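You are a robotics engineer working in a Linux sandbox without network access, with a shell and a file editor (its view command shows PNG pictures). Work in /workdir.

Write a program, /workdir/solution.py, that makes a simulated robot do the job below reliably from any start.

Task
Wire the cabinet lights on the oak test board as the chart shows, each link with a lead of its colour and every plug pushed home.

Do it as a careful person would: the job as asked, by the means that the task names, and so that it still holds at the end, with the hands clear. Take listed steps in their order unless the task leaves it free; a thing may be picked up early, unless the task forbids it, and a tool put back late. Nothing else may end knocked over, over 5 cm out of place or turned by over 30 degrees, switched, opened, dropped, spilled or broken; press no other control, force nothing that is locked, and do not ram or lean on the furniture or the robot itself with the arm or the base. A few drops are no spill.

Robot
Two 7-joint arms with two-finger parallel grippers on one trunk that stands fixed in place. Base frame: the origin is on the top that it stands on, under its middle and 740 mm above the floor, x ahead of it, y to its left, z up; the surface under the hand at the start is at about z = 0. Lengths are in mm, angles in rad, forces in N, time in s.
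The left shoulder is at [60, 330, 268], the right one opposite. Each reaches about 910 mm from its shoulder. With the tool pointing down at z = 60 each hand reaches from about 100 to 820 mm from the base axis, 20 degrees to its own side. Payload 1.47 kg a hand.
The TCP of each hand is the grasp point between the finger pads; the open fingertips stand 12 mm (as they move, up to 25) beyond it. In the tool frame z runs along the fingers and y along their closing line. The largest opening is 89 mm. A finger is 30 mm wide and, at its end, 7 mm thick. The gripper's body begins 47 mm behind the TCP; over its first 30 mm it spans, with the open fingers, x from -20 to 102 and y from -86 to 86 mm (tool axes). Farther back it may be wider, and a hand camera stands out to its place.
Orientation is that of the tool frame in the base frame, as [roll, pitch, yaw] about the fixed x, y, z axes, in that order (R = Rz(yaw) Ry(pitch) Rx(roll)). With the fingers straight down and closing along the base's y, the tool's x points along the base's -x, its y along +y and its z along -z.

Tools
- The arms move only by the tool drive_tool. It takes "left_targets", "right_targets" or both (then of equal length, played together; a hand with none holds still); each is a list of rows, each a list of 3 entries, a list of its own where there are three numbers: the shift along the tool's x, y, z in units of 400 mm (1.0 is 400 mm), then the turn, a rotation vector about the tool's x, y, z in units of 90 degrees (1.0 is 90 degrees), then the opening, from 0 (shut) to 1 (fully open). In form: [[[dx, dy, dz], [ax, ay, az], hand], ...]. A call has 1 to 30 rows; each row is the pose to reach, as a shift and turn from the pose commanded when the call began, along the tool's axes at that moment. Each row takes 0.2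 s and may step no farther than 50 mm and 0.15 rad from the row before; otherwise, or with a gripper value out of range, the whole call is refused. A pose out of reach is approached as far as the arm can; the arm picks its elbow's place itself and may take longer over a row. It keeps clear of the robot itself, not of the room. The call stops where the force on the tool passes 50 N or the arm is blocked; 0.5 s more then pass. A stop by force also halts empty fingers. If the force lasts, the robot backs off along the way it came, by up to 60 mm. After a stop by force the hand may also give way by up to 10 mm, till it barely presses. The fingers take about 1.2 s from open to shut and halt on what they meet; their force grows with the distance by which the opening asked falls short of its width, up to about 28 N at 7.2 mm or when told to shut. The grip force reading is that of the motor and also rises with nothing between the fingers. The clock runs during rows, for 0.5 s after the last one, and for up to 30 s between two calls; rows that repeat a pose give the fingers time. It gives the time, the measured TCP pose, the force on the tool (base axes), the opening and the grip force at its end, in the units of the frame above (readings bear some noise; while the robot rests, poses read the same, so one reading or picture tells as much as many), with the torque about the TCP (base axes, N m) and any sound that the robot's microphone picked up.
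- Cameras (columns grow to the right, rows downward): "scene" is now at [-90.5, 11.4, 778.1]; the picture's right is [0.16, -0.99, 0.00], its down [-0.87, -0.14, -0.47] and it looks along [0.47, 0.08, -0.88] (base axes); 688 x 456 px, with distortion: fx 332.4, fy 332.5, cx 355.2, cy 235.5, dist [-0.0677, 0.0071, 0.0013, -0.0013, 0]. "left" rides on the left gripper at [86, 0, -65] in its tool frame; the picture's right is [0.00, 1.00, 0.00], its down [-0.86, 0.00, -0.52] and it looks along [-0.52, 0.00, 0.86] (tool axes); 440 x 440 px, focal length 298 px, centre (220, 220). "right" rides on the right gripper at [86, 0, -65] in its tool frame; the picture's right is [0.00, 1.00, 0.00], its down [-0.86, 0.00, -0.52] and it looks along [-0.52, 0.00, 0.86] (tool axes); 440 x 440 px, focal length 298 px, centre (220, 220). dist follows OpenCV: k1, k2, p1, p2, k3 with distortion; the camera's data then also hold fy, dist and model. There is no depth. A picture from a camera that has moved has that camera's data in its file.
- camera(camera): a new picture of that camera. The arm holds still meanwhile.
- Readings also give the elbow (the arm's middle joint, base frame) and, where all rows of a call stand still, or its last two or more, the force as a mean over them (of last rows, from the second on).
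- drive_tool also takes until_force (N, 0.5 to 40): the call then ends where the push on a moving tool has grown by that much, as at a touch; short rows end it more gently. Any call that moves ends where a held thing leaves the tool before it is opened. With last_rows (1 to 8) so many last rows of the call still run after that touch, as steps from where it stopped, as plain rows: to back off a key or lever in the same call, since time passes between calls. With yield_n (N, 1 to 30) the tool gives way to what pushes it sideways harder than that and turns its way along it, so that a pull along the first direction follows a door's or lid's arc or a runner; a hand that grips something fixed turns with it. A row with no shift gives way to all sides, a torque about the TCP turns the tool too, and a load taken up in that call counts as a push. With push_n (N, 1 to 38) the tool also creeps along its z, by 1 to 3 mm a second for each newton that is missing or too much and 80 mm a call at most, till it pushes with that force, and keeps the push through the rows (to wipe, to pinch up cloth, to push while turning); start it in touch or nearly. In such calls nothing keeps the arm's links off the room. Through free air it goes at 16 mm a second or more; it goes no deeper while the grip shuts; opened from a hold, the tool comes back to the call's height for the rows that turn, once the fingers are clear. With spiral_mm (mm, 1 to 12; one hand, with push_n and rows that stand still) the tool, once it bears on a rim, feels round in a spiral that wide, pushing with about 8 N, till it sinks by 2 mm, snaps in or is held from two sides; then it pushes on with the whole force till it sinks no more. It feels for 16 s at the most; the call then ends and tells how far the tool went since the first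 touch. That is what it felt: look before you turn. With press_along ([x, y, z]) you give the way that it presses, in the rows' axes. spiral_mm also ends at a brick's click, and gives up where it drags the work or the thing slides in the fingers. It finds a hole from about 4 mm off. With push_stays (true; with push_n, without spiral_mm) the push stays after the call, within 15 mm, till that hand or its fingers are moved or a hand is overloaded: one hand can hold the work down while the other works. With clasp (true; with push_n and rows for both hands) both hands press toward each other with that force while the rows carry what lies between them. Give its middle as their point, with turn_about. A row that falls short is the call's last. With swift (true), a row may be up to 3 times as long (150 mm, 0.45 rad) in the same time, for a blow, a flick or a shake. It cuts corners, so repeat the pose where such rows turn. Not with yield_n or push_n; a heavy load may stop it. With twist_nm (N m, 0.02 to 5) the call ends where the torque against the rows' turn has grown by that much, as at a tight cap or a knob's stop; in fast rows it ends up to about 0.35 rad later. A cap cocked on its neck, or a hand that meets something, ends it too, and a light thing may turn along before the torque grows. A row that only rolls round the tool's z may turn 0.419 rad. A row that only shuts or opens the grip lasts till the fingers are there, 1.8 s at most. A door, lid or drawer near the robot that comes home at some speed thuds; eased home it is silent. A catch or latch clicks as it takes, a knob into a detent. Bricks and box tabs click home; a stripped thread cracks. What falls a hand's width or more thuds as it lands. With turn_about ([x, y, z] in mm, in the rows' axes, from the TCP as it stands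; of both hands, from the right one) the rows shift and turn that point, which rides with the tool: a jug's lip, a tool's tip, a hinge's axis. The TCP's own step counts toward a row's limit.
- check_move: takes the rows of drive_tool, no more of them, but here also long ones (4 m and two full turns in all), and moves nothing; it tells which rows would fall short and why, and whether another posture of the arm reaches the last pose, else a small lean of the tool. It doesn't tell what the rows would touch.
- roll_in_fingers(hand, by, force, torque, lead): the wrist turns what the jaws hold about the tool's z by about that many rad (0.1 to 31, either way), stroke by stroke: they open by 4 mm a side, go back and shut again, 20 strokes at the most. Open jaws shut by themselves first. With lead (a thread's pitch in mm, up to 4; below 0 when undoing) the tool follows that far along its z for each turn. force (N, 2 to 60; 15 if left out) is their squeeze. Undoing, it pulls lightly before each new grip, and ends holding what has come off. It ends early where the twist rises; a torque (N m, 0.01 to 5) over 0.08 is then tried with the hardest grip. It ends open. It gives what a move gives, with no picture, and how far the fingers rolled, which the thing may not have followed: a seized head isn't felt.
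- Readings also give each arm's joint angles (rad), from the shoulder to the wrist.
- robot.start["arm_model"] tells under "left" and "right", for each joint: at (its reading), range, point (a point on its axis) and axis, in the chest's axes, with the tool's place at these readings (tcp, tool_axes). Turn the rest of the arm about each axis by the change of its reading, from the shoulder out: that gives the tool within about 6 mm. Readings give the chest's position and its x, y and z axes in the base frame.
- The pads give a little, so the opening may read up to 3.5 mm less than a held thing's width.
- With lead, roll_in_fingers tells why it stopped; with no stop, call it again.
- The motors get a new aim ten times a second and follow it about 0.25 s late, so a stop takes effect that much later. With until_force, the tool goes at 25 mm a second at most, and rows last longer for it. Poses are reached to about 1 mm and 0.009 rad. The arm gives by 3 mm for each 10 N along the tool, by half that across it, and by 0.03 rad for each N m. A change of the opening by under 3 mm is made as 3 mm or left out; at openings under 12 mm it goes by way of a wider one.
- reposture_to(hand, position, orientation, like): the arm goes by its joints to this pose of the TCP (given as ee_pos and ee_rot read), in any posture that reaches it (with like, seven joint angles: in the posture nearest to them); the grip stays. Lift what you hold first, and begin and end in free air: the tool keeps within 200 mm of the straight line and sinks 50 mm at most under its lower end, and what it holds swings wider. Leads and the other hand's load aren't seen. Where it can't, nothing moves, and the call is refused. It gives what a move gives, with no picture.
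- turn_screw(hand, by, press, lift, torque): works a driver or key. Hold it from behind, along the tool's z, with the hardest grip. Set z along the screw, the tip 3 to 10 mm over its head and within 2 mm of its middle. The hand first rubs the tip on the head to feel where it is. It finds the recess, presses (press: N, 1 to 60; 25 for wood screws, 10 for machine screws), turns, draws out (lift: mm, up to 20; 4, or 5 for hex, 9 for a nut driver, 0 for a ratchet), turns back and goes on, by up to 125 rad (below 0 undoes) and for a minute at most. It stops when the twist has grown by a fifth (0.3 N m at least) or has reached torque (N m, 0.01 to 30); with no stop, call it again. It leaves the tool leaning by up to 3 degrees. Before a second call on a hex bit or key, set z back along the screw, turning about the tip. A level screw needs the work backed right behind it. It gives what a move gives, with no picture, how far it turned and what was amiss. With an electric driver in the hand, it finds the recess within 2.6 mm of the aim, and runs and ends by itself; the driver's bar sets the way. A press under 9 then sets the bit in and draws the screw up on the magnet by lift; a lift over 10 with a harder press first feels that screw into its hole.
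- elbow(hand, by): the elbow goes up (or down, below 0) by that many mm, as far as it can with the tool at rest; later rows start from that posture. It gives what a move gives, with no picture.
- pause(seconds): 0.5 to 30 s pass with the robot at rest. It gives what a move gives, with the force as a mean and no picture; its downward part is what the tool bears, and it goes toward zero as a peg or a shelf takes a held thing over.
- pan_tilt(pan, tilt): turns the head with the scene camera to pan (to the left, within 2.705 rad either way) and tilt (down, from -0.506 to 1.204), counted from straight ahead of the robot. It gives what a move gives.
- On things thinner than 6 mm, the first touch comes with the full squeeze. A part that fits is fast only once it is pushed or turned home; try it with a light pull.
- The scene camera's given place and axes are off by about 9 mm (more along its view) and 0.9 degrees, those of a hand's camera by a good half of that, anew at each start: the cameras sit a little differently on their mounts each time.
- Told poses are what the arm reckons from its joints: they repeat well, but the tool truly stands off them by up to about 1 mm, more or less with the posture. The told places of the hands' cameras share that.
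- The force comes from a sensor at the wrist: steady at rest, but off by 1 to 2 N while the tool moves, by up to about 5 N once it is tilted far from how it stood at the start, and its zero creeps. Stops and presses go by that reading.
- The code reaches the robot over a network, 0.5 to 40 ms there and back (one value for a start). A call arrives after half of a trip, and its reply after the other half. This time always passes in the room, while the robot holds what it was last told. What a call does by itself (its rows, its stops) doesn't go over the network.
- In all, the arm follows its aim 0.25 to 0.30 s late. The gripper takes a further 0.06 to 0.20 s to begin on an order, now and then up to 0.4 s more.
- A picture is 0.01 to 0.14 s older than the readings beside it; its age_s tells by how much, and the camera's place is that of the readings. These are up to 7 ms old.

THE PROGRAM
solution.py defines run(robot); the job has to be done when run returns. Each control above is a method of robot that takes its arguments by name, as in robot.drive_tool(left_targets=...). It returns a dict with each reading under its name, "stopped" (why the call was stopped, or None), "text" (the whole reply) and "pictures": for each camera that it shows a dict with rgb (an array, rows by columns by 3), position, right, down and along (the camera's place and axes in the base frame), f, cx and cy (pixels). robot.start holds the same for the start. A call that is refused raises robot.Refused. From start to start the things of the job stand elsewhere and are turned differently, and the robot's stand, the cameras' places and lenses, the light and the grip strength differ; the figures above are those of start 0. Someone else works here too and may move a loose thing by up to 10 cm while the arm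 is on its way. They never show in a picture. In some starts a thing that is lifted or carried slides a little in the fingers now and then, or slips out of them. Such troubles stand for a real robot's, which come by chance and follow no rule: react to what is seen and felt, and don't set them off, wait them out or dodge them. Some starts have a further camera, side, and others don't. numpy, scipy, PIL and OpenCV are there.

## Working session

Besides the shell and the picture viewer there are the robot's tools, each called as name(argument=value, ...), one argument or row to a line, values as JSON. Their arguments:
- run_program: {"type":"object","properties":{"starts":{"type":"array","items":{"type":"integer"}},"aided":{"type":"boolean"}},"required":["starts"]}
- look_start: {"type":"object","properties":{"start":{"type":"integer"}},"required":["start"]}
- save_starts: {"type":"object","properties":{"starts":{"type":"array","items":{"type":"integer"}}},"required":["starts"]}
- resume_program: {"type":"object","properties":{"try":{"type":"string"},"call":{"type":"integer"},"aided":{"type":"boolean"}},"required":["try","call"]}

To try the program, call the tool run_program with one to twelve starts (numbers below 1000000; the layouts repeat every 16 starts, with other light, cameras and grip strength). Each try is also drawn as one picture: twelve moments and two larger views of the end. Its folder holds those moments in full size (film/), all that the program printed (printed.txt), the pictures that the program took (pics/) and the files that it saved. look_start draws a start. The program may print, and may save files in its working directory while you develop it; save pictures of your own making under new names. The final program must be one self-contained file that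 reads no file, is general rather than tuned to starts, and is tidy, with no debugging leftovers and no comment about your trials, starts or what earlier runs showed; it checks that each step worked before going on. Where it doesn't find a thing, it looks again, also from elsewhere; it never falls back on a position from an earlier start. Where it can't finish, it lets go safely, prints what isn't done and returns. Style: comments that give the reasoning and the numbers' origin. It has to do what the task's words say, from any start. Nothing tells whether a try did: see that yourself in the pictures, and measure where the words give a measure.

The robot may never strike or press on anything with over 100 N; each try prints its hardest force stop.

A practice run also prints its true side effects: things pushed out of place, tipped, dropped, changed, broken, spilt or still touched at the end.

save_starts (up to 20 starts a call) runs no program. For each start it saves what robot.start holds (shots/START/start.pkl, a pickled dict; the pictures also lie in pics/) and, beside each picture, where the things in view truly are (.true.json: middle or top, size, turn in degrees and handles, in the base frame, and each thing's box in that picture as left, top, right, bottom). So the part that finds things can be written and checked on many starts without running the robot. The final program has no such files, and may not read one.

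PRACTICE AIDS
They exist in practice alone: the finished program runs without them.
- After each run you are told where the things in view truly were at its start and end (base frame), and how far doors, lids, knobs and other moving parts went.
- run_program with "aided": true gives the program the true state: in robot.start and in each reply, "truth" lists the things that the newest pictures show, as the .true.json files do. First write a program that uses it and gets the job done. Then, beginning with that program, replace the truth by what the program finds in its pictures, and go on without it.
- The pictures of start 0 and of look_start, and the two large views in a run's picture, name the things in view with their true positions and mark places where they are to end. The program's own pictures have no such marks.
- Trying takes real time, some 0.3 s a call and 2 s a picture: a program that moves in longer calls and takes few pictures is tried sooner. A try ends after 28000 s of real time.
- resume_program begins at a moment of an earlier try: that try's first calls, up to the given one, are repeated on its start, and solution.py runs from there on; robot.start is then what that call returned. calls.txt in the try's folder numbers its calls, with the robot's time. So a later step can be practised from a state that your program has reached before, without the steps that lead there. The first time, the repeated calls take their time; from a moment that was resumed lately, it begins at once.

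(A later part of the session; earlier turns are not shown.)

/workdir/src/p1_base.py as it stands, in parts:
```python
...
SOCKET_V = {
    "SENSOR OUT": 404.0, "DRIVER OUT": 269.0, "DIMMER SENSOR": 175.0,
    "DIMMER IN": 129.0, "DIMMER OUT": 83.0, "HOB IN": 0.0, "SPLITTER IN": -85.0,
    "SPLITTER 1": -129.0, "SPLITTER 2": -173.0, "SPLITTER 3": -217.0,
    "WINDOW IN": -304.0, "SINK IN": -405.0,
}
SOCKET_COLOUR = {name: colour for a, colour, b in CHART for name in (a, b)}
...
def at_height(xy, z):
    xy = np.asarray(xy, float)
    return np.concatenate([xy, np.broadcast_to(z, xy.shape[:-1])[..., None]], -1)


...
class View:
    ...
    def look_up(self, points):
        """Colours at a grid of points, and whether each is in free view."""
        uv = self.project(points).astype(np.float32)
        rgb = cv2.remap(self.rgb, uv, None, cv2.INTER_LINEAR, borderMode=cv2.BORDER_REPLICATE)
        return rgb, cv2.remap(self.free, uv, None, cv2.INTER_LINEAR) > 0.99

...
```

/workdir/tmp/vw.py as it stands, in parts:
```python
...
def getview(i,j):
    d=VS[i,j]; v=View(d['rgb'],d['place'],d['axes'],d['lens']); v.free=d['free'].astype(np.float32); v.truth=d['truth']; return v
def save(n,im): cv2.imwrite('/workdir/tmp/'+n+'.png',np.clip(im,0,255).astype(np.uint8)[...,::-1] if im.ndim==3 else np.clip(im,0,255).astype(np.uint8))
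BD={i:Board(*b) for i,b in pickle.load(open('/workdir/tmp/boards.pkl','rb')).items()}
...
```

```bash
cd /workdir && cat src/p5_arms.py; cat src/dev.py
```

```text
# ---------------------------------------------------------------------------
# The arms
# ---------------------------------------------------------------------------

class Setback(Exception):
    """A step didn't come off; the table has to be looked at again."""


class Arms:
    """The robot, with its latest readings and the sounds heard."""

    def __init__(self, robot):
        self.robot, self.readings, self.seated = robot, robot.start, 0
        self.hands = Hand(self, "left"), Hand(self, "right")

    def drive(self, courses, **options):
        """Play each hand's list of poses together. Gives why it stopped, or None."""
        count = max(len(poses) for poses in courses.values())
        for first in range(0, count, 30):
            rows = {hand.name + "_targets": hand.rows([poses[min(k, len(poses) - 1)]
                                                       for k in range(first, min(first + 30, count))])
                    for hand, poses in courses.items()}
            try:
                self.readings = self.robot.drive_tool(**rows, **options)
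            except self.robot.Refused as refusal:
                raise Setback(f"a move was refused: {refusal}")
            self.listen(self.readings)
            if self.readings["stopped"]:
                return self.readings["stopped"]
        return None

    def travel(self, routes, step=45.0):
        """Take the hands through free air, each along its (place, axes) waypoints."""
        for _ in range(2):
            stopped = self.drive({hand: hand.course(route, step) for hand, route in routes.items()})
            routes = {hand: route[-1:] for hand, route in routes.items() if not hand.is_at(*route[-1])}
            if not routes:
                return
            if stopped:
                break
        raise Setback(f"a hand didn't arrive ({stopped or 'out of reach'})")

    def set_fingers(self, hands, opening):
        for hand in hands:
            hand.asked = opening
        self.drive({hand: [(hand.place, hand.axes)] for hand in hands})

    def listen(self, reply):
        """A plug snaps as it goes home and pops as it comes out: that counts the seated ones."""
        for line in reply["text"].splitlines():
            if line.startswith("heard"):
                self.seated += line.count("snap") - line.count("pop")


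class Hand:
    """One arm with its gripper and its camera."""
    WIDEST = 89.0

    def __init__(self, arms, name):
        self.arms, self.name = arms, name
        self.side = 1 if name == "left" else -1
        self.asked = self.WIDEST  # the opening that the next rows ask for
        self.mount = None         # how its camera really sits
        self.board = None         # the board as this arm and camera reckon it

    def reading(self, name):
        return np.array(self.arms.readings[f"{self.name}_{name}"], float)

    @property
    def place(self):
        return self.reading("ee_pos")

    @property
    def axes(self):
        return Rotation.from_euler("xyz", self.reading("ee_rot")).as_matrix()

    @property
    def opening(self):
        return float(self.reading("opening"))

    def is_at(self, place, axes):
        return (np.linalg.norm(self.place - place) < 3.0
                and Rotation.from_matrix(self.axes.T @ axes).magnitude() < 0.03)

    def course(self, route, step):
        """Poses at most a step and 0.13 rad apart, from here through the waypoints."""
        poses = [(self.place, self.axes)]
        for place, axes in route:
            start, before = poses[-1]
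            turn = Rotation.from_matrix(before.T @ axes).as_rotvec()
            count = int(max(np.linalg.norm(place - start) / step, np.linalg.norm(turn) / 0.13)) + 1
            poses += [(start + (place - start) * share, before @ Rotation.from_rotvec(turn * share).as_matrix())
                      for share in np.arange(1, count + 1) / count]
        return poses[1:]

    def rows(self, poses):
        here, axes = self.place, self.axes
        return [[(axes.T @ (place - here) / 400).tolist(),
                 (Rotation.from_matrix(axes.T @ turned).as_rotvec() / (np.pi / 2)).tolist(),
                 self.asked / self.WIDEST] for place, turned in poses]

    def travel(self, *route, step=45.0):
        self.arms.travel({self: list(route)}, step)

    def reaches(self, *route):
        """Whether the arm can follow these waypoints from here."""
        try:
            reply = self.arms.robot.check_move(**{self.name + "_targets": self.rows(route)})
        except self.arms.robot.Refused:
            return False
        return "short" not in reply["text"]

    def set_fingers(self, opening):
        self.arms.set_fingers([self], opening)

    def feel(self, poses, force):
        """Go through poses till something is touched. Gives whether it was."""
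        return self.arms.drive({self: poses}, until_force=force) is not None

    def picture(self):
        reply = self.arms.robot.camera(camera=self.name)
        self.arms.listen(reply)
        picture = reply["pictures"][self.name]
        axes = np.stack([picture["right"], picture["down"], picture["along"]], 1)
        return View(picture["rgb"], np.array(picture["position"], float), axes,
                    (picture["f"], picture["cx"], picture["cy"]))

    def calibrate(self, shots):
        """Fit the camera's mount to (picture, opening) pairs, the last taken here."""
        told = shots[-1][0]
        error, agreeing = fit_mount([(view.rgb, opening) for view, opening in shots], told.lens)
        place, axes = mount_pose(error)
        self.mount = error, told.axes.T @ (self.place + self.axes @ place - told.place), MOUNT_AXES.T @ axes
        return agreeing

    def look(self):
        """A picture with the camera's true pose, and the fingers masked."""
        view = self.picture()
        error, shift, turn = self.mount
        view.place, view.axes = view.place + view.axes @ shift, view.axes @ turn
        view.free = finger_mask(self.opening, error, view.lens, view.free.shape)
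        return view


# ======================= development harness (not in the final) =======================
import pickle, time, builtins, traceback
_LOG = open('dev.txt', 'w')
_V = []
_S = {'truth': None, 'job': None, 't0': time.time()}
def dlog(*a):
    j = _S['job']
    _LOG.write('[%5.0f] ' % (j.arms.readings['t'] if j else 0) + ' '.join(str(x) for x in a) + '\n'); _LOG.flush()
def _r(x, n=1): return np.round(np.asarray(x, float), n).tolist()
class _Spy:
    def __init__(s, robot): s._r = robot; s.n = 0
    def __getattr__(s, k): return getattr(s._r, k)
    def camera(s, **kw):
        r = s._r.camera(**kw); s.n += 1; _S['truth'] = r.get('truth'); return r
    def check_move(s, **kw):
        r = s._r.check_move(**kw); s.n += 1
        if 'every row' not in r['text']: dlog('  check', r['text'][:300])
        return r
    def drive_tool(s, **kw):
        r = s._r.drive_tool(**kw); s.n += 1
        hs = [h for h in ('left', 'right') if h + '_targets' in kw]
        extra = [l[:200] for l in r['text'].split('\n') if l and not l.startswith(('left', 'right', 'chest', 'head', 't:', 'stopped'))]
        opts = {k: v for k, v in kw.items() if 'targets' not in k}
        dlog('  #%d' % s.n, len(kw[hs[0] + '_targets']), opts or '', *['%s %s F%s op%.1f' % (h[0], _r(r[h + '_ee_pos']), _r(r[h + '_force']), r[h + '_opening']) for h in hs], (r['stopped'] or '').split('; the commanded')[0].replace('the force on the tool changed by as much as was asked', 'touch'), extra or '')
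        return r
def _wrap(cls, name, before=None, after=None):
    f = getattr(cls, name) if cls else globals()[name]
    def g(*a, **k):
        if before: before(*a, **k)
        r = f(*a, **k)
        if after: after(r, *a, **k)
        return r
    if cls: setattr(cls, name, g)
    else: globals()[name] = g
def _keep(view, hand):
    _V.append(dict(rgb=view.rgb.astype(np.uint8), place=view.place, axes=view.axes, lens=view.lens, free=view.free > 0, truth=_S['truth'],
                   hand=hand.name, tcp=hand.place, R=hand.axes, opening=hand.opening, t=hand.arms.readings['t'], call=hand.arms.robot.n))
    dlog('  view', len(_V) - 1, hand.name)
_wrap(Hand, 'look', after=_keep)
_STATES = []
def _nm(j, e): return '%s%d' % (e.colour[0], j.ends.index(e))
def _survey(r, j):
    _STATES.append(dict(t=j.arms.readings['t'], views=list(range(len(_V) - len(j.views), len(_V))), board=(j.board.origin, j.board.yaw),
                        ends=[dict(colour=e.colour, xy=e.plug.xy.copy(), yaw=e.plug.yaw, score=e.plug.score, socket=e.socket, other=j.ends.index(e.other), cord=e.cord) for e in j.ends]))
    dlog('SURVEY', len(_STATES) - 1, ' '.join('%s(%d,%d,%d|%.2f)' % (_nm(j, e), *e.plug.xy, np.degrees(e.plug.yaw), e.plug.score) for e in j.ends if not e.socket))
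_wrap(Job, 'survey', after=_survey)
_wrap(Job, 'plug_in', before=lambda j, e, s: dlog('MOVE', _nm(j, e), '->', s, 'call', j.arms.robot.n))
_wrap(Job, 'look_closely', after=lambda r, j, h, e, *a: dlog('CLOSE', _r(e.plug.xy), _r(np.degrees(e.plug.yaw)), '%.2f' % e.plug.score, 'hindrance', min(999, j.hindrance([r] + j.views, e, body_grip(e.plug)))))
_wrap(Job, 'come_down', after=lambda r, j, h, g: dlog('DOWN', h.name, _r(g.xy), _r(np.degrees(g.yaw)), 'along', g.along, 'open %.0f' % g.opening, 'height %.1f' % r))
_wrap(Job, 'take_plug', after=lambda r, j, h, *a: dlog('TOOK over %.1f opening %.1f' % (r, h.opening)))
_wrap(Job, 'lay_down', after=lambda r, j, h, e, *a: dlog('LAID', _r(e.plug.xy)))
_wrap(Hand, 'reaches', after=lambda r, h, *a: r or dlog('UNREACHABLE', h.name, _r(a[-1][0]), _r(np.degrees(np.arctan2(-a[-1][1][1, 0], -a[-1][1][0, 0])))))
_wrap(Job, 'pull_clear', before=lambda j, *a, **k: dlog('PULL CLEAR'))
_wrap(Job, 'sight_sockets', after=lambda r, j, b: dlog('BOARD', r, _r(b.origin), [(_r(h.board.origin), _r(np.degrees(h.board.yaw), 2)) for h in j.hands if h.board]))
_wrap(Hand, 'calibrate', after=lambda r, h, s: dlog('CAL', h.name, _r(r, 2), _r(h.mount[0], 3)))
def _held(tag):
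    def f(*a, **k):
        j = _S['job']; h = [x for x in a if isinstance(x, Hand)][0]
        if h.opening < 8: return
        h.look()
        for t in _S['truth'] or []:
            if 'plug' in t['name'] and np.linalg.norm(t['centre'] - h.place) < 34:
                d = h.axes.T @ (t['centre'] - h.place)
                dlog('HELD', tag, t['name'], 'fwd %.1f side %.1f down %.1f' % (-d[0], d[1], d[2]), 'yaw', t['yaw'] + 90, 'tilt', t['tilt'])
    return f
if DEV_HELD:
    _wrap(Job, 'carry', before=_held('grasp'), after=_held('carried'))
def print(*a, **k):
    dlog('PRINT', *a); builtins.print(*a, **k)
_init = Job.__init__
def _init2(j, robot): _init(j, robot); _S['job'] = j
Job.__init__ = _init2
_run = run
def run(robot):
    try: _run(_Spy(robot))
    except Exception: dlog(traceback.format_exc()); builtins.print(traceback.format_exc()[-600:])
    j = _S['job']
    builtins.print('plugged', len(j.plugged), 'surveys', len(_STATES), 't %.0f real %.0f' % (j.arms.readings['t'], time.time() - _S['t0']))
    pickle.dump(dict(views=_V, states=_STATES), open('dev.pkl', 'wb'))
```

```bash
cd /workdir && cat src/p6_job.py
```

```text
# ---------------------------------------------------------------------------
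# The job
# ---------------------------------------------------------------------------

HOVER_Z = 115.0       # the TCP's height for a close look: the fingers hide nothing near the plug
CARRY_Z = 80.0        # the fingertips clear the plugs that are in by 12 mm
SURVEY_Z, SURVEY_TILT = 320.0, -0.3       # a picture then spans 570 by 350 mm of the table
HANDS_APART = 320.0   # two grippers side by side take 172 mm, and one may be turned or draw a plug aside
INWARD_YAW, OUTWARD_YAW = 1.5, 2.9        # the last joint's range lies mostly outwards
OVER_CORD = 4.7       # fingertips this high pass over a cord and still reach below a plug's axis
PLUG_WIDTHS = 9.5, 14.0                   # what the opening reads on a 13 mm body: the pads give


class Job:
    def __init__(self, robot):
        self.arms = Arms(robot)
        self.hands = self.arms.hands
        self.board, self.ends, self.views = None, [], []

    @property
    def plugged(self):
        return [end.socket for end in self.ends if end.socket]

    # -- Looking ------------------------------------------------------------

    def look_from(self, places, tilt, yaw=0.0):
        """A picture from each hand, the left one at the first place."""
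        for hand in self.hands:
            hand.asked = Hand.WIDEST
        self.arms.travel({hand: [(np.array(place), tool_axes(yaw, tilt))] * 2
                          for hand, place in zip(self.hands, places)})
        if min(hand.opening for hand in self.hands) < Hand.WIDEST - 3:
            self.arms.set_fingers(self.hands, Hand.WIDEST)
        return [hand.look() for hand in self.hands]

    def calibrate(self):
        """Fit both cameras' mounts, with light wood behind the black fingers."""
        for x, y in ((260.0, 330.0), (230.0, 220.0), (280.0, 400.0)):
            self.arms.travel({hand: [(np.array([x, hand.side * y, 250.0]), tool_axes(0, -0.3))]
                              for hand in self.hands})
            shots = {hand: [] for hand in self.hands}
            for opening in (27.0, 53.0, Hand.WIDEST):
                self.arms.set_fingers(self.hands, opening)
                for hand in self.hands:
                    shots[hand].append((hand.picture(), hand.opening))
            if min([hand.calibrate(shots[hand]) for hand in self.hands]) > 0.7:
                return

    def locate_board(self):
        """Find the board from high up, then let each hand sight its sockets from near."""
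        views = []
        for x, y, spread in ((383, 0, 230), (420, 0, 160), (330, 120, 170), (330, -120, 170)):
            views += self.look_from([(x, y + spread, SURVEY_Z), (x, y - spread, SURVEY_Z)], SURVEY_TILT)
            board = find_board(views)
            if board and self.sight_sockets(board):
                return
        raise Setback("the board wasn't found")

    def sight_sockets(self, board):
        stops = [self.look_from([at_height(board.point(-45.0, v), 95.0) for v in pair], 0.3, board.yaw)
                 for pair in ((20.0, -350.0), (175.0, -173.0), (336.0, -40.0))]
        for hand, views in zip(self.hands, zip(*stops)):
            hand.board = board
            for reach in (9.0, 3.0):
                sightings = [(name, find_socket(view, hand.board, name, reach))
                             for view in views for name in SOCKET_V if name not in self.plugged
                             and abs(SOCKET_V[name] - board.uv(view.place)[1]) < 95]
                sightings = [(name, place) for name, place in sightings if place is not None]
                if len(sightings) < 3:
                    return False
                hand.board, miss = fit_board(hand.board, sightings)
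            if np.median(miss) > 1.5:
                return False
        left, right = (hand.board for hand in self.hands)
        self.board = Board((left.origin + right.origin) / 2, (left.yaw + right.yaw) / 2)
        return True

    def survey(self):
        """Look over the table, and from further places while a plug or socket isn't seen."""
        self.views = []
        for u, v, spread in ((-112, -15, 225), (-112, 130, 250), (-112, -130, 250), (-210, 0, 170)):
            places = [at_height(self.board.point(u, v + hand.side * spread), SURVEY_Z) for hand in self.hands]
            self.views += [paint(view, self.board) for view in self.look_from(places, SURVEY_TILT)]
            all_seen = self.check_sockets()
            found = {colour: distinct([plug for view in self.views
                                       for plug in find_plugs(view, self.board, colour)])
                     for colour in COLOURS}
            wanted = {colour: sum(c == colour and name not in self.plugged
                                  for name, c in SOCKET_COLOUR.items()) for colour in COLOURS}
            if all_seen and all(sum(plug.score > 0.6 for plug in found[c]) >= wanted[c] for c in COLOURS):
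                break
        for colour in COLOURS:
            if len(found[colour]) < wanted[colour]:
                raise Setback(f"a {colour} plug wasn't found")
        for colour in COLOURS:
            ends = [end for end in self.ends if end.colour == colour]
            if ends:
                follow(self.views, ends, found[colour][:wanted[colour] + 2])
            else:
                self.ends += pair_up(self.views, found[colour][:wanted[colour]])

    def check_sockets(self):
        """Strike off plugs that have left their sockets. Gives whether all were in view."""
        filled = {end: socket_filled(self.views, self.board, end.socket) for end in self.ends if end.socket}
        for end, seen in filled.items():
            if seen is False:
                print(f"The plug has come out of {end.socket}.")
                end.socket = None
        return None not in filled.values()

    def hover(self, hand, xy, yaw, inner):
        """Bring a hand over a place. It will work as far in as inner, so the other makes way."""
        hand.asked = BODY_OPENING
        idle = self.hands[hand is self.hands[0]]
        aside = idle.place
        aside[1] = idle.side * max(idle.side * aside[1], HANDS_APART - min(inner, hand.side * xy[1]))
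        self.arms.travel({hand: [(at_height(xy, HOVER_Z), tool_axes(yaw))] * 2, idle: [(aside, idle.axes)]})

    def look_closely(self, hand, end):
        """Place an end's plug anew from near. Gives the picture."""
        view = paint(hand.look(), self.board)
        plug = fit_plug(view, end.colour, end.plug.xy, end.plug.yaw + np.linspace(-0.3, 0.3, 5))
        if plug.score < 0.5:
            raise Setback("the plug isn't where it was")
        end.plug = plug
        return view

    # -- Taking hold --------------------------------------------------------

    def hindrance(self, views, end, grip, margin=1.0):
        if blocked(self.board, self.ends, grip) or lies_by_plug(self.ends, end, grip):
            return np.inf
        return clutter(views, self.board, self.ends, end, grip, margin)

    def proper_grips(self, views, end):
        """The grips from which an end's plug can be pushed home, with what speaks against each."""
        grips = {}
        for along, askew in itertools.product((GRIP_AT, GRIP_AT - 3, GRIP_AT - 6), (0, 0.2, -0.2, 0.4, -0.4)):
            grip = body_grip(end.plug, along, askew)
            grips[grip] = self.hindrance(views, end, grip) + 15 * (GRIP_AT - along) + 300 * abs(askew)
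        return grips

    def best_in_reach(self, hand, grips):
        """Of grips with their costs, the cheapest that a hand can make from where it hovers."""
        failed = []
        for grip in sorted(grips, key=grips.get):
            if (grips[grip] == np.inf or not -INWARD_YAW < hand.side * grip.yaw < OUTWARD_YAW
                    or any(abs(grip.yaw - yaw) < 0.1 for yaw in failed)):
                continue
            if hand.reaches(*[(at_height(grip.xy, z), tool_axes(grip.yaw)) for z in (CARRY_Z, FINGER_REACH)]):
                return grip
            failed.append(grip.yaw)
        return None

    def come_down(self, hand, grip):
        """Set the fingertips down lightly. Gives how high over the table they stand."""
        axes = tool_axes(grip.yaw)
        hand.asked = grip.opening
        hand.travel((at_height(grip.xy, CARRY_Z + 10), axes), (at_height(grip.xy, FINGER_REACH + 21), axes), step=30.0)
        heights = np.r_[np.arange(18.0, 5.0, -3), np.arange(4.5, -4.1, -1.2)]
        hand.feel([(at_height(grip.xy, FINGER_REACH + z), axes) for z in heights], 3.0)
        return hand.place[2] - FINGER_REACH

    def take_plug(self, hand, end, grip):
        """Shut the fingers on a plug's body. Gives the TCP's height over its axis.

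        With a cord under a fingertip or caught beside the plug, they take it
        by its upper part instead, just over the cord.
        """
        height = self.come_down(hand, grip)
        if height < 2.0:
            hand.set_fingers(0.0)
            if hand.opening < PLUG_WIDTHS[1]:
                return self.require_plug(hand)
            hand.set_fingers(grip.opening)
        if height < OVER_CORD + 1.0:
            hand.travel((at_height(hand.place[:2], FINGER_REACH + OVER_CORD), hand.axes))
            hand.set_fingers(0.0)
            if hand.opening < PLUG_WIDTHS[1]:
                return self.require_plug(hand) - 1.0      # it may lie on the cord
        end.pinned = True
        raise Setback("something lies over the plug")

    def require_plug(self, hand):
        if hand.opening < PLUG_WIDTHS[0]:
            raise Setback("the fingers have no plug between them")
        return hand.place[2] - BODY_RADIUS

    def let_go(self, hand, opening=BODY_OPENING):
        hand.set_fingers(opening)
        hand.travel((at_height(hand.place[:2], HOVER_Z), hand.axes), step=25.0)

    # -- Making room --------------------------------------------------------

    def slack(self, end, grip, xy):
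        """How much cord is to spare towards the other end, with this grip at a place."""
        rest = CORD_LENGTH + SLEEVE_END + grip.along
        return rest - np.linalg.norm(xy - end.other.plug.point(-SLEEVE_END)) - 2 * SOCKET_Z

    def lay_down(self, hand, end, grip):
        """Lay the plug in the hand on a free patch of the table near by, its pin to the board."""
        yaw = self.board.yaw + grip.backwards * hand.side * (OUTWARD_YAW - 0.1)
        spots = [Plug(end.colour, self.board.point(u, self.board.uv(hand.place)[1] + dv), self.board.yaw)
                 for u in (-90.0, -115.0, -140.0, -170.0, -200.0) for dv in np.arange(-90.0, 91, 15)]

        def cost(spot):
            crowd = min(self.hindrance(self.views, end, body_grip(spot), 7.0), 2000)
            taut = max(-self.slack(end, grip, spot.point(grip.along)), 0)
            return crowd + 20 * taut + 0.7 * np.linalg.norm(spot.xy - hand.place[:2])

        spot = min(spots, key=cost)
        xy, axes, z = spot.point(grip.along), tool_axes(yaw), max(hand.place[2], FINGER_REACH + 21)
        end.plug = spot
        hand.travel((at_height(hand.place[:2], z), hand.axes), (at_height(xy, z), axes),
                    (at_height(xy, FINGER_REACH + 12), axes), step=15.0)
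        hand.feel([(at_height(xy, FINGER_REACH + h), axes) for h in np.arange(10.0, -0.1, -2)], 3.0)
        self.let_go(hand, grip.opening)

    def pull_clear(self, hand, end, views):
        """Draw a plug out from where it can't be gripped, by its tail or its cord."""
        plug = end.plug
        grips = [body_grip(plug, along) for along in (-18.0, -23.0)] + cord_grips(plug, end.cord)
        costs = {}
        for grip in grips:
            costs[grip] = 3 * self.hindrance(views, end, grip) - 0.5 * grip.along
            costs[grip.reversed()] = costs[grip] + 30
        grip = self.best_in_reach(hand, costs)
        if grip is None:
            raise Setback("there is no room to take the lead anywhere")
        rigid = grip.along > -SLEEVE_END - FINGER_HALF + 3
        if self.come_down(hand, grip) > (OVER_CORD + 1.0 if rigid else 2.0):
            raise Setback("the fingers came down on something")
        hand.set_fingers(0.0)
        if hand.opening < 1.5 or hand.opening > (PLUG_WIDTHS[1] if rigid else 2 * CORD_RADIUS + 0.5):
            raise Setback("the fingers haven't the lead alone")
        back = heading(grip.yaw + np.pi * (not grip.backwards))[0]
        pulls = np.arange(10.0, 40.0 if rigid else 70.0 + 15 * min(end.setbacks, 3), 5)
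        pulls = [pull for pull in pulls if self.slack(end, grip, grip.xy + pull * back) > 0
                 and not blocked(self.board, self.ends, Grip(grip.xy + pull * back, grip.yaw, grip.opening, 0))]
        shift = max(pulls, default=0.0) * back
        start, axes = hand.place, hand.axes
        hand.travel((start + [0, 0, 5.0], axes), (start + np.r_[shift, 5.0], axes), step=8.0)
        plug.xy, end.pinned = plug.xy + shift, False
        if rigid:
            self.lay_down(hand, end, grip)
        else:
            self.let_go(hand, grip.opening)

    # -- Plugging in --------------------------------------------------------

    def plug_in(self, end, socket):
        place = self.board.socket(socket)
        hand = self.hands[int(place[1] + end.plug.xy[1] < 0)]
        self.hover(hand, end.plug.point(GRIP_AT), np.clip(end.plug.yaw, -0.4, 0.4), hand.side * place[1])
        views = [self.look_closely(hand, end)] + self.views
        grip = None if end.pinned else self.best_in_reach(hand, self.proper_grips(views, end))
        if grip is None:
            self.pull_clear(hand, end, views)
            return
        over_axis = self.take_plug(hand, end, grip)
        self.carry(hand, end, socket, grip, over_axis)
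        if not self.push_home(hand, socket, grip):
            self.draw_back(hand, socket)
            self.lay_down(hand, end, grip)
            raise Setback("the plug didn't snap in")
        end.socket = socket
        end.plug = Plug(end.colour, self.board.point(-BODY_HALF, SOCKET_V[socket]), self.board.yaw)
        self.let_go(hand)

    def carry(self, hand, end, socket, grip, over_axis):
        """Bring the pin 8 mm before its socket, by a low way in front of the plugs that are in."""
        board, v = hand.board, SOCKET_V[socket]
        axes = tool_axes(board.yaw)
        touch = grip.along - BODY_HALF - PIN_LENGTH[end.colour]
        u, v_here = board.uv(hand.place)
        try:
            hand.travel((at_height(hand.place[:2], CARRY_Z), hand.axes),
                        (at_height(board.point(min(u, -70.0), v_here + np.clip(v - v_here, -20, 20)), CARRY_Z), hand.axes),
                        (at_height(board.point(-70.0, v), CARRY_Z), axes),
                        (at_height(board.point(touch - 8, v), SOCKET_Z + over_axis), axes), step=20.0)
        finally:
            end.plug = Plug(end.colour, hand.place[:2], board.yaw)
        self.require_plug(hand)

    def push_home(self, hand, socket, grip):
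        """Feel the pin to the module, find the hole and push. Gives whether it snapped in."""
        board, v = hand.board, SOCKET_V[socket]
        axes, z = tool_axes(board.yaw), hand.place[2]
        seated = self.arms.seated
        hand.feel([(at_height(board.point(u, v), z), axes)
                   for u in np.arange(board.uv(hand.place)[0] + 1.2, grip.along - BODY_HALF + 2, 1.2)], 3.0)
        self.arms.drive({hand: [(hand.place, hand.axes)] * 10}, push_n=25.0, press_along=[-1, 0, 0], spiral_mm=5.0)
        return self.arms.seated > seated

    def draw_back(self, hand, socket):
        axes = tool_axes(hand.board.yaw)
        xy = hand.place[:2] - 25 * hand.board.into
        hand.travel((at_height(xy, hand.place[2]), hand.axes), step=5.0)
        hand.travel((at_height(hand.board.point(-75.0, SOCKET_V[socket]), CARRY_Z), axes), step=20.0)

    # -- The whole ----------------------------------------------------------

    def work(self):
        self.calibrate()
        self.locate_board()
        for _ in range(36):
            self.survey()
            if len(self.plugged) == len(SOCKET_V):
                return
            hindered = {end: min(min(self.proper_grips(self.views, end).values()) / 800 + end.pinned, 0.6)
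                        for end in self.ends if not end.socket}
            end, socket = next_move(self.board, self.ends, hindered)
            try:
                self.plug_in(end, socket)
            except Setback as setback:
                print(f"{socket}: {setback}")
                end.setbacks += 1
                for hand in self.hands:
                    if hand.place[2] < HOVER_Z - 5:
                        self.let_go(hand, max(BODY_OPENING, hand.opening + 6))


def run(robot):
    Job(robot).work()
```

```bash
cd /workdir && cat tmp/rv.py tmp/vw.py tmp/lg.sh tmp/t6.py; ls tmp runs/010_start1 runs/010_start1/film; for s in 1 2 3 4 5 7 8 9; do echo "== $s"; grep -E "MOVE|PRINT" runs/010_start$s/dev.txt | awk '{$1=$1};1' | cut -c1-60 | tr '\n' ';' | cut -c1-900; echo; done
```

```text
import pickle,glob,sys
for f in sorted(glob.glob('/workdir/src/p[1-4]_*.py')): exec(open(f).read())
def save(n,im): cv2.imwrite('/workdir/tmp/'+n+'.png',np.clip(im,0,255).astype(np.uint8)[...,::-1] if im.ndim==3 else np.clip(im,0,255).astype(np.uint8))
def loadrun(r): return pickle.load(open(glob.glob('/workdir/runs/'+r+'/dev.pkl')[0],'rb'))
def mkview(d):
    v=View(d['rgb'],d['place'],d['axes'],d['lens']); v.free=d['free'].astype(np.float32); v.d=d; return v
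def ortho(D,k,y0=None,y1=None,step=1.3,draw=True):
    S=D['states'][k]; b=Board(*S['board']); V=[mkview(D['views'][j]) for j in S['views']]
    if y0 is None: y0,y1=b.origin[1]+480,b.origin[1]-480
    x0=b.origin[0]+40
    X,Y=np.meshgrid(np.arange(x0,x0-360,-step),np.arange(y0,y1,-step),indexing='ij'); P=at_height(np.stack([X,Y],-1),4.)
    im=np.zeros(P.shape,np.float32); near=np.full(X.shape,np.inf)
    for v in V:
        a,f=v.look_up(P); d=np.linalg.norm(P-v.place,axis=-1); m=f&(d<near); im[m]=a[m]; near[m]=d[m]
    px=lambda q:np.c_[(y0-q[:,1])/step,(x0-q[:,0])/step].round().astype(np.int32)
    if draw:
        for i,e in enumerate(S['ends']):
            if e['other']>i: cv2.polylines(im,[px(e['cord'])],False,[(0,255,255),(255,0,255),(255,255,255)][i%3],1)
            if not e['socket']: cv2.putText(im,str(i),tuple(map(int,px(e['xy'][None])[0]+[7,0])),0,0.45,(0,0,255),1)
    cv2.putText(im,'%d t%d'%(k,S['t']),(5,im.shape[0]-8),0,0.6,(0,0,255),2)
    return im
def grid(T,n):
    T=list(T)
    while len(T)%n: T.append(0*T[0])
    return np.vstack([np.hstack(T[k:k+n]) for k in range(0,len(T),n)])
if __name__=='__main__':
    D=loadrun(sys.argv[1]); ks=eval(sys.argv[2]); yy=eval(sys.argv[3]) if len(sys.argv)>3 else (None,None)
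    T=[ortho(D,k,*yy,draw=len(sys.argv)<5) for k in ks]
    save('a',grid(T,max(1,min(len(T),1600//T[0].shape[1]))))
import pickle,glob
for f in sorted(glob.glob('/workdir/src/p[1-4]_*.py')): exec(open(f).read())
VS=pickle.load(open('/workdir/tmp/views.pkl','rb'))
def getview(i,j):
    d=VS[i,j]; v=View(d['rgb'],d['place'],d['axes'],d['lens']); v.free=d['free'].astype(np.float32); v.truth=d['truth']; return v
def save(n,im): cv2.imwrite('/workdir/tmp/'+n+'.png',np.clip(im,0,255).astype(np.uint8)[...,::-1] if im.ndim==3 else np.clip(im,0,255).astype(np.uint8))
BD={i:Board(*b) for i,b in pickle.load(open('/workdir/tmp/boards.pkl','rb')).items()}
def pv(i,j): return paint(getview(i,j),BD[i])
def tintimg(v):
    t=v.tints
    return 255*np.clip(t['red'][...,None]*[1,0,0]+t['yellow'][...,None]*[1,1,0]+t['black'][...,None]*[0,0.6,1],0,1)
import json
def truepairs(i):
    T=[]
    for f in glob.glob(f'/workdir/shots/{i}/**/*.true.json',recursive=True):
        d=json.load(open(f)); T.append(d if isinstance(d,list) else d.get('things',d))
    T+=[getview(i,j).truth for j in (7,8) if getview(i,j).truth]
    out=[]
    for d in T:
        for k,t in enumerate(d):
            if 'lead' in t['name'] and k+2<len(d) and d[k+1]['name']==d[k+2]['name']==t['name'].replace('lead','plug'):
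                out.append((t['name'].split()[0],np.array(d[k+1]['centre'][:2]),np.array(d[k+2]['centre'][:2])))
    return out
def rightpairs(TP,P,pr):
    for c,a,b in TP:
        if c!=P[0].colour: continue
        ia,ib=[int(np.argmin([np.hypot(*(p.xy-q)) for p in P])) for q in (a,b)]
        if (ia,ib) not in pr and (ib,ia) not in pr: return False
    return True
#!/bin/sh
# lg.sh run t0 t1 [all]
awk -F'[][]' -v a=$2 -v b=$3 '$2+0>=a && $2+0<=b' /workdir/runs/$1/dev.txt | if [ -n "$4" ]; then grep -v ' view '; else grep -v '^\[ *[0-9]*\]   '; fi | cut -c1-${W:-190}
exec(open('/workdir/tmp/vw.py').read())
import time,sys
T_=[]
for i in range(16):
    V=[pv(i,j) for j in(7,8)]; TP=truepairs(i); s=''
    for c,n in zip(COLOURS[1:],(4,6)):
        P=distinct([p for v in V for p in find_plugs(v,BD[i],c)])[:n]
        J=cords_between(V,P,[6.5]*n)
        prs=list(pairings(list(range(n)))); ok=np.array([rightpairs(TP,P,pr) for pr in prs])
        tc=np.array([sum(J[p][0] for p in pr) for pr in prs]); pc=np.array([sum(unlike_abreast(P[a],P[b]) for a,b in pr) for pr in prs])
        good=np.flatnonzero(ok)[(tc+pc)[ok].argmin()]; bad=np.arange(len(prs))!=good
        m=[x[bad].min()-x[good] for x in (tc,pc,tc+pc)]
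        s+=' | %s trace %5.1f prior %5.1f both %5.1f'%(c[0],*m)
        if m[0]<5:
            cen=np.mean([J[p][1].mean(0) for p in prs[good]],0)
            x,y=np.mgrid[130:-130:-0.6,170:-170:-0.6]; G=at_height(np.stack([x+cen[0]+20,y+cen[1]],-1),2.)
            v=min(V,key=lambda v:abs(v.place[1]-cen[1])); im=v.look_up(G)[0].copy()
            for k,p in enumerate(prs[tc.argmin()]):
                q=J[p][1]; cv2.polylines(im,[np.c_[(170-(q[:,1]-cen[1]))/0.6,(130-(q[:,0]-cen[0]-20))/0.6].round().astype(np.int32)],False,[(0,255,255),(255,0,255),(255,255,255)][k],1)
            cv2.putText(im,'%d %.1f'%(i,m[0]),(5,20),0,0.7,(0,0,255),2); T_.append(im)
    print(i,s)
while len(T_)%3: T_.append(0*T_[0])
save('a',np.vstack([np.hstack(T_[k:k+3]) for k in range(0,len(T_),3)]))
runs/010_start1:
calls.txt
dev.pkl
dev.txt
film
film.png
pics
printed.txt
solution.py

runs/010_start1/film:
00_0s.png
01_37s.png
02_75s.png
03_100s.png
04_158s.png
05_226s.png
06_320s.png
07_450s.png
08_627s.png
09_739s.png
10_864s.png
11_1008s.png

tmp:
a.png
b.png
boards.pkl
cal1.py
cal2.py
data.py
fing.py
g.py
he_left.npy
he_right.npy
lg.sh
mk.py
rv.py
sc0.png
sc1.png
sc2.png
sc3.png
t2.py
t3.py
t4.py
t5.py
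t6.py
t7.py
t8.py
v.py
views.pkl
vw.py
== 1
[ 20] MOVE y0 -> SENSOR OUT call 25;[ 45] MOVE y1 -> DIMMER SENSOR call 41;[ 70] MOVE r3 -> DIMMER OUT call 57;[ 95] MOVE r4 -> DIMMER IN call 73;[ 120] MOVE r5 -> DRIVER OUT call 89;[ 153] MOVE b7 -> WINDOW IN call 105;[ 178] MOVE b10 -> SINK IN call 121;[ 213] MOVE r2 -> SPLITTER IN call 146;[ 250] MOVE b11 -> HOB IN call 171;[ 273] MOVE b9 -> SPLITTER 1 call 189;[ 279] PRINT SPLITTER 1: the plug isn't where it was;[ 286] MOVE b11 -> SPLITTER 1 call 200;[ 307] MOVE b8 -> SPLITTER 3 call 212;[ 332] MOVE b9 -> HOB IN call 228;[ 347] PRINT HOB IN: a hand didn't arrive (stopped in row 15;[ 354] MOVE b6 -> SPLITTER 2 call 244;[ 385] MOVE b11 -> HOB IN call 262;[ 398] PRINT HOB IN: a hand didn't arrive (stopped in row 5 ;[ 404] MOVE b11 -> HOB IN call 276;[ 412] PRINT HOB IN: something lies over the plug;[ 418] MOVE b9 -> SPLITTER 1 call 286;[ 438] MOVE b9 -> SPLITTER 1 call 300;[ 462] MOVE 

== 2
[ 18] MOVE r4 -> DIMMER IN call 25;[ 42] MOVE r3 -> DIMMER OUT call 41;[ 67] MOVE y1 -> SENSOR OUT call 57;[ 92] MOVE b8 -> SPLITTER 2 call 73;[ 116] MOVE b11 -> SPLITTER 1 call 89;[ 147] MOVE b7 -> SPLITTER 3 call 114;[ 176] MOVE r2 -> SPLITTER IN call 133;[ 204] MOVE b6 -> HOB IN call 152;[ 236] MOVE b9 -> SINK IN call 177;[ 256] MOVE b9 -> SINK IN call 189;[ 282] MOVE b10 -> WINDOW IN call 206;[ 306] MOVE y0 -> DIMMER SENSOR call 222;[ 330] MOVE r5 -> DRIVER OUT call 238;[ 346] MOVE r5 -> DRIVER OUT call 250;

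== 3
[ 21] MOVE y0 -> SENSOR OUT call 25;[ 48] MOVE r3 -> DIMMER OUT call 44;[ 78] MOVE r5 -> DIMMER IN call 63;[ 106] MOVE b8 -> SINK IN call 82;[ 134] MOVE b9 -> WINDOW IN call 101;[ 162] MOVE b10 -> SPLITTER 3 call 120;[ 188] MOVE b6 -> SPLITTER 2 call 139;[ 217] MOVE b11 -> SPLITTER 1 call 158;[ 244] MOVE y1 -> DIMMER SENSOR call 177;[ 270] MOVE r4 -> DRIVER OUT call 196;[ 297] MOVE r2 -> SPLITTER IN call 215;[ 324] MOVE b7 -> HOB IN call 234;

== 4
[ 20] MOVE y1 -> SENSOR OUT call 25;[ 44] MOVE b8 -> SPLITTER 3 call 41;[ 67] MOVE b10 -> WINDOW IN call 57;[ 90] MOVE b9 -> SINK IN call 73;[ 117] MOVE b11 -> SPLITTER 2 call 92;[ 145] MOVE b7 -> SPLITTER 1 call 111;[ 171] MOVE b6 -> HOB IN call 130;[ 198] MOVE r3 -> SPLITTER IN call 149;[ 228] MOVE r2 -> DIMMER OUT call 168;[ 254] MOVE r5 -> DIMMER IN call 187;[ 281] MOVE y0 -> DIMMER SENSOR call 206;[ 308] MOVE r4 -> DRIVER OUT call 225;[ 329] MOVE r4 -> DRIVER OUT call 240;

== 5
[ 19] MOVE b10 -> SPLITTER 2 call 25;[ 41] MOVE y0 -> SENSOR OUT call 41;[ 66] MOVE r5 -> DRIVER OUT call 57;[ 93] MOVE y1 -> DIMMER SENSOR call 76;[ 120] MOVE b7 -> SPLITTER 1 call 95;[ 145] MOVE r4 -> DIMMER OUT call 114;[ 180] MOVE r2 -> DIMMER IN call 134;[ 206] MOVE b6 -> HOB IN call 150;[ 212] PRINT HOB IN: a hand didn't arrive (out of reach);[ 216] MOVE b11 -> WINDOW IN call 158;[ 246] PRINT WINDOW IN: the plug didn't snap in;[ 249] MOVE b8 -> WINDOW IN call 181;[ 277] MOVE b6 -> HOB IN call 200;[ 284] PRINT HOB IN: a hand didn't arrive (out of reach);[ 287] MOVE b11 -> SPLITTER 3 call 208;[ 315] MOVE b9 -> SINK IN call 224;[ 324] PRINT SINK IN: the fingers came down on something;[ 328] MOVE b9 -> SINK IN call 234;[ 336] PRINT SINK IN: the fingers came down on something;[ 340] MOVE b6 -> HOB IN call 244;[ 345] PRINT HOB IN: a hand didn't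 arrive (out of reach);[ 347] MOVE r3 -> SPL

== 7
[ 18] MOVE y1 -> SENSOR OUT call 25;[ 42] MOVE r3 -> DIMMER IN call 41;[ 66] MOVE r4 -> DIMMER OUT call 57;[ 90] MOVE b7 -> WINDOW IN call 73;[ 114] MOVE r5 -> DRIVER OUT call 89;[ 137] MOVE y0 -> DIMMER SENSOR call 105;[ 161] MOVE b9 -> SINK IN call 121;[ 188] MOVE r2 -> SPLITTER IN call 137;[ 214] MOVE b6 -> HOB IN call 153;[ 248] MOVE b8 -> SPLITTER 1 call 178;[ 254] PRINT SPLITTER 1: the plug isn't where it was;[ 265] MOVE b11 -> SPLITTER 2 call 192;[ 271] PRINT SPLITTER 2: there is no room to take the lead a;[ 281] MOVE b8 -> SPLITTER 1 call 206;[ 287] PRINT SPLITTER 1: there is no room to take the lead a;[ 298] MOVE b11 -> SPLITTER 2 call 220;[ 304] PRINT SPLITTER 2: there is no room to take the lead a;[ 315] MOVE b8 -> SPLITTER 1 call 234;[ 321] PRINT SPLITTER 1: there is no room to take the lead a;[ 330] MOVE b11 -> SPLITTER 2 call 248;[ 336] PRINT SPLITTER 2: there is no room to

== 8
[ 18] MOVE y0 -> SENSOR OUT call 25;[ 43] MOVE y1 -> DIMMER SENSOR call 41;[ 69] MOVE r2 -> DIMMER OUT call 57;[ 94] MOVE r4 -> DIMMER IN call 73;[ 119] MOVE r5 -> DRIVER OUT call 89;[ 143] MOVE b6 -> SINK IN call 105;[ 168] MOVE b9 -> SPLITTER 2 call 121;[ 194] MOVE b11 -> WINDOW IN call 137;[ 220] MOVE b8 -> SPLITTER 3 call 153;[ 246] MOVE b7 -> SPLITTER 1 call 170;[ 270] MOVE r3 -> SPLITTER IN call 186;[ 295] MOVE b10 -> HOB IN call 202;

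== 9
[ 19] MOVE y0 -> SENSOR OUT call 25;[ 43] MOVE r2 -> DIMMER IN call 41;[ 69] MOVE r4 -> DRIVER OUT call 57;[ 93] MOVE y1 -> DIMMER SENSOR call 73;[ 119] MOVE r3 -> DIMMER OUT call 91;[ 144] MOVE b9 -> SINK IN call 107;[ 173] MOVE b10 -> SPLITTER 2 call 126;[ 202] MOVE b7 -> SPLITTER 3 call 145;[ 228] MOVE b8 -> WINDOW IN call 164;[ 253] MOVE b11 -> SPLITTER 1 call 183;[ 279] MOVE r5 -> SPLITTER IN call 202;[ 305] MOVE b6 -> HOB IN call 221;
```

```bash
cd /workdir && cat > tmp/all16.py <<'E'
exec(open('/workdir/tmp/vw.py').read())
import sys
T=[]
step=1.25
for i in eval(sys.argv[1]):
    b=BD[i]; V=[getview(i,j) for j in (7,8)]
    y0=b.origin[1]+480; y1=b.origin[1]-480; x0=b.origin[0]+20
    X,Y=np.meshgrid(np.arange(x0,x0-310,-step),np.arange(y0,y1,-step),indexing='ij'); P=at_height(np.stack([X,Y],-1),4.)
    im=np.zeros(P.shape,np.float32); near=np.full(X.shape,np.inf)
    for v in V:
        a,f=v.look_up(P); d=np.linalg.norm(P-v.place,axis=-1); m=f&(d<near); im[m]=a[m]; near[m]=d[m]
    for n,v in SOCKET_V.items():
        c={'yellow':(255,255,0),'red':(255,0,0),'black':(0,0,0)}[SOCKET_COLOUR[n]]
        cv2.circle(im,(int((480-v)/step),12),5,c,-1); cv2.circle(im,(int((480-v)/step),12),6,(255,255,255),1)
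    cv2.putText(im,str(i),(5,im.shape[0]-8),0,0.8,(0,0,255),2)
    T.append(im)
save('a',np.vstack([np.hstack(T[k:k+2]) for k in range(0,len(T),2)]))
E
python3 tmp/all16.py 'range(8)' && cp tmp/a.png tmp/b.png && python3 tmp/all16.py 'range(8,16)'
```

```text
(no output)
```

View /workdir/tmp/b.png

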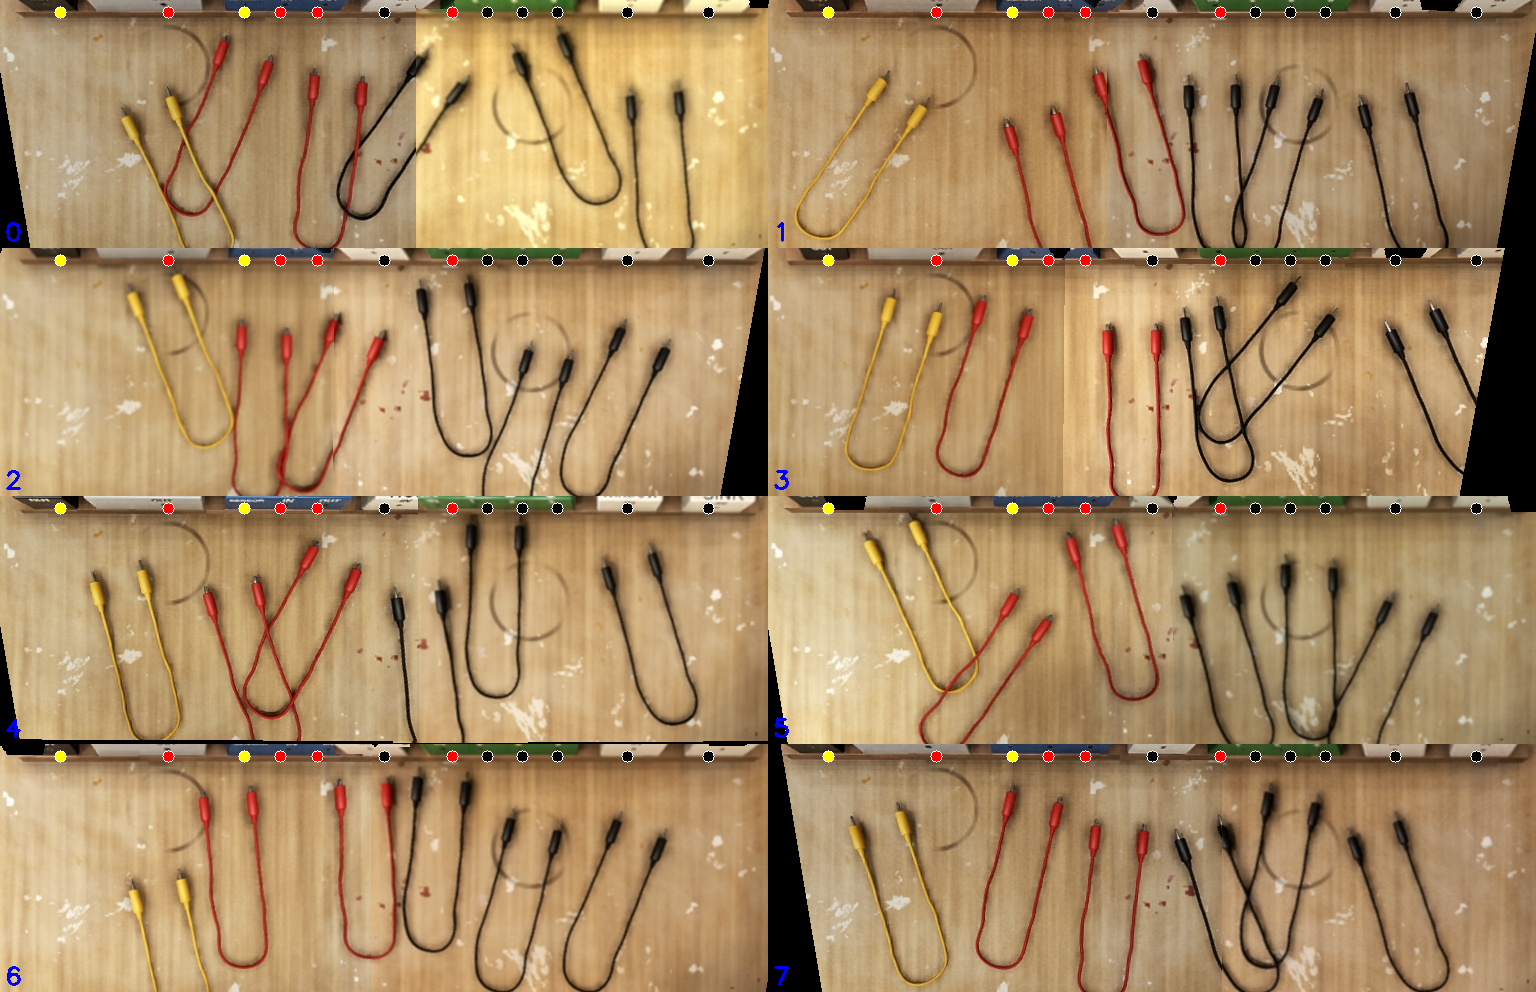

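View /workdir/tmp/a.png

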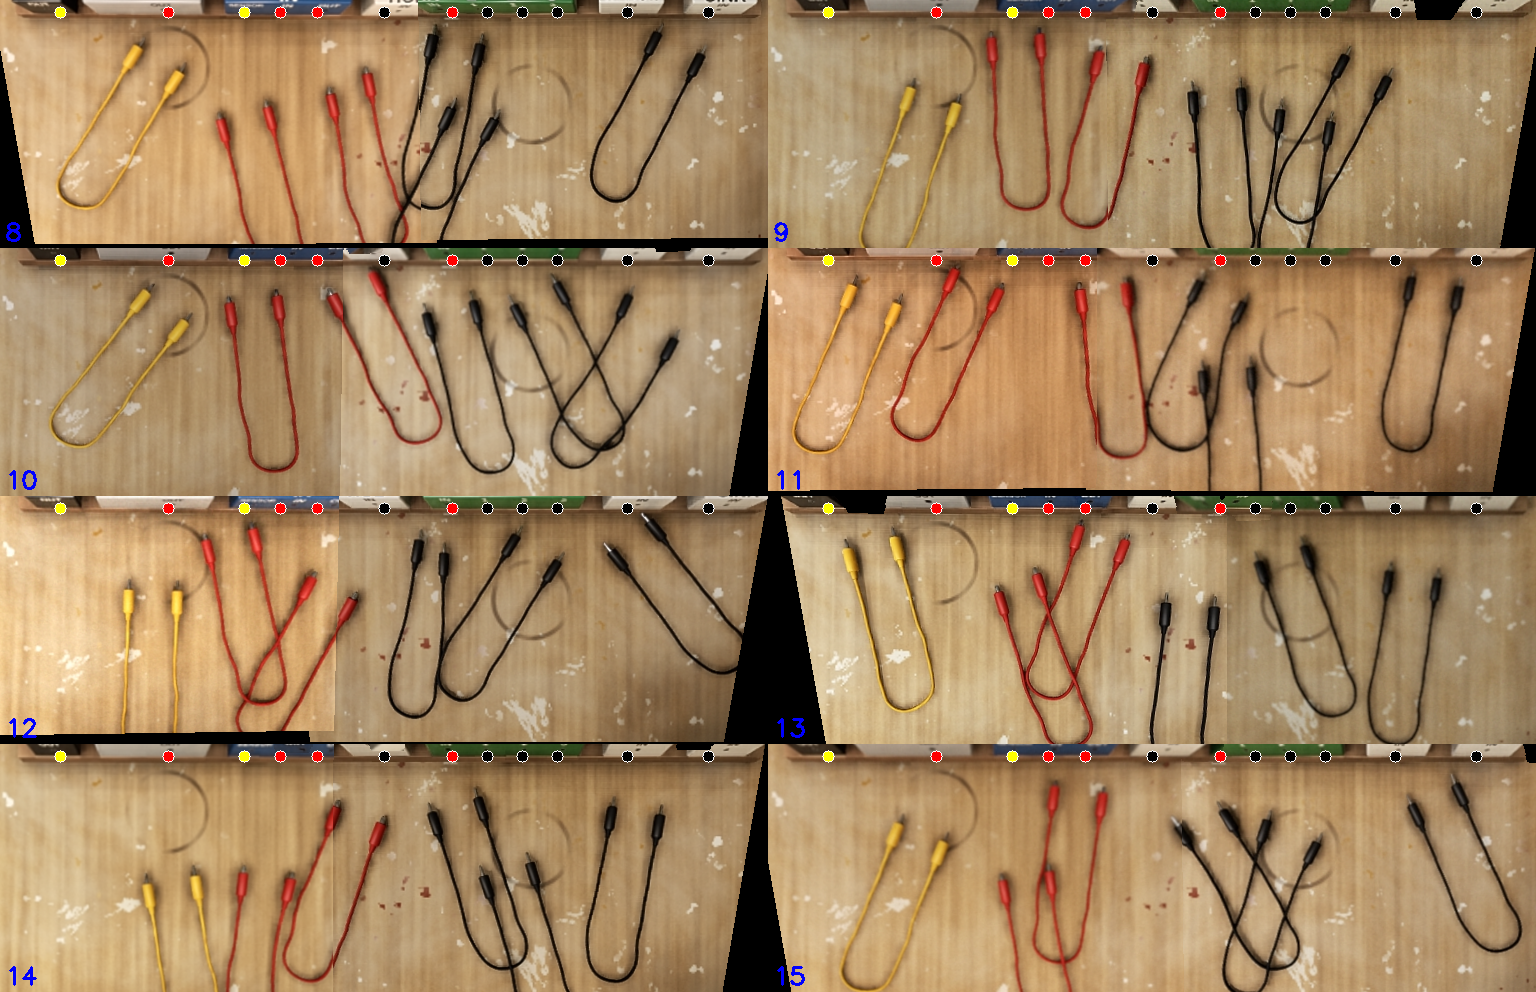

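```bash
cd /workdir && python3 tmp/rv.py 010_start3 'range(3,12)' '(0,-600)' nodraw && cp tmp/a.png tmp/b.png && python3 tmp/rv.py 010_start9 'range(4,13)' '(50,-550)' nodraw
```

```text
(no output)
```

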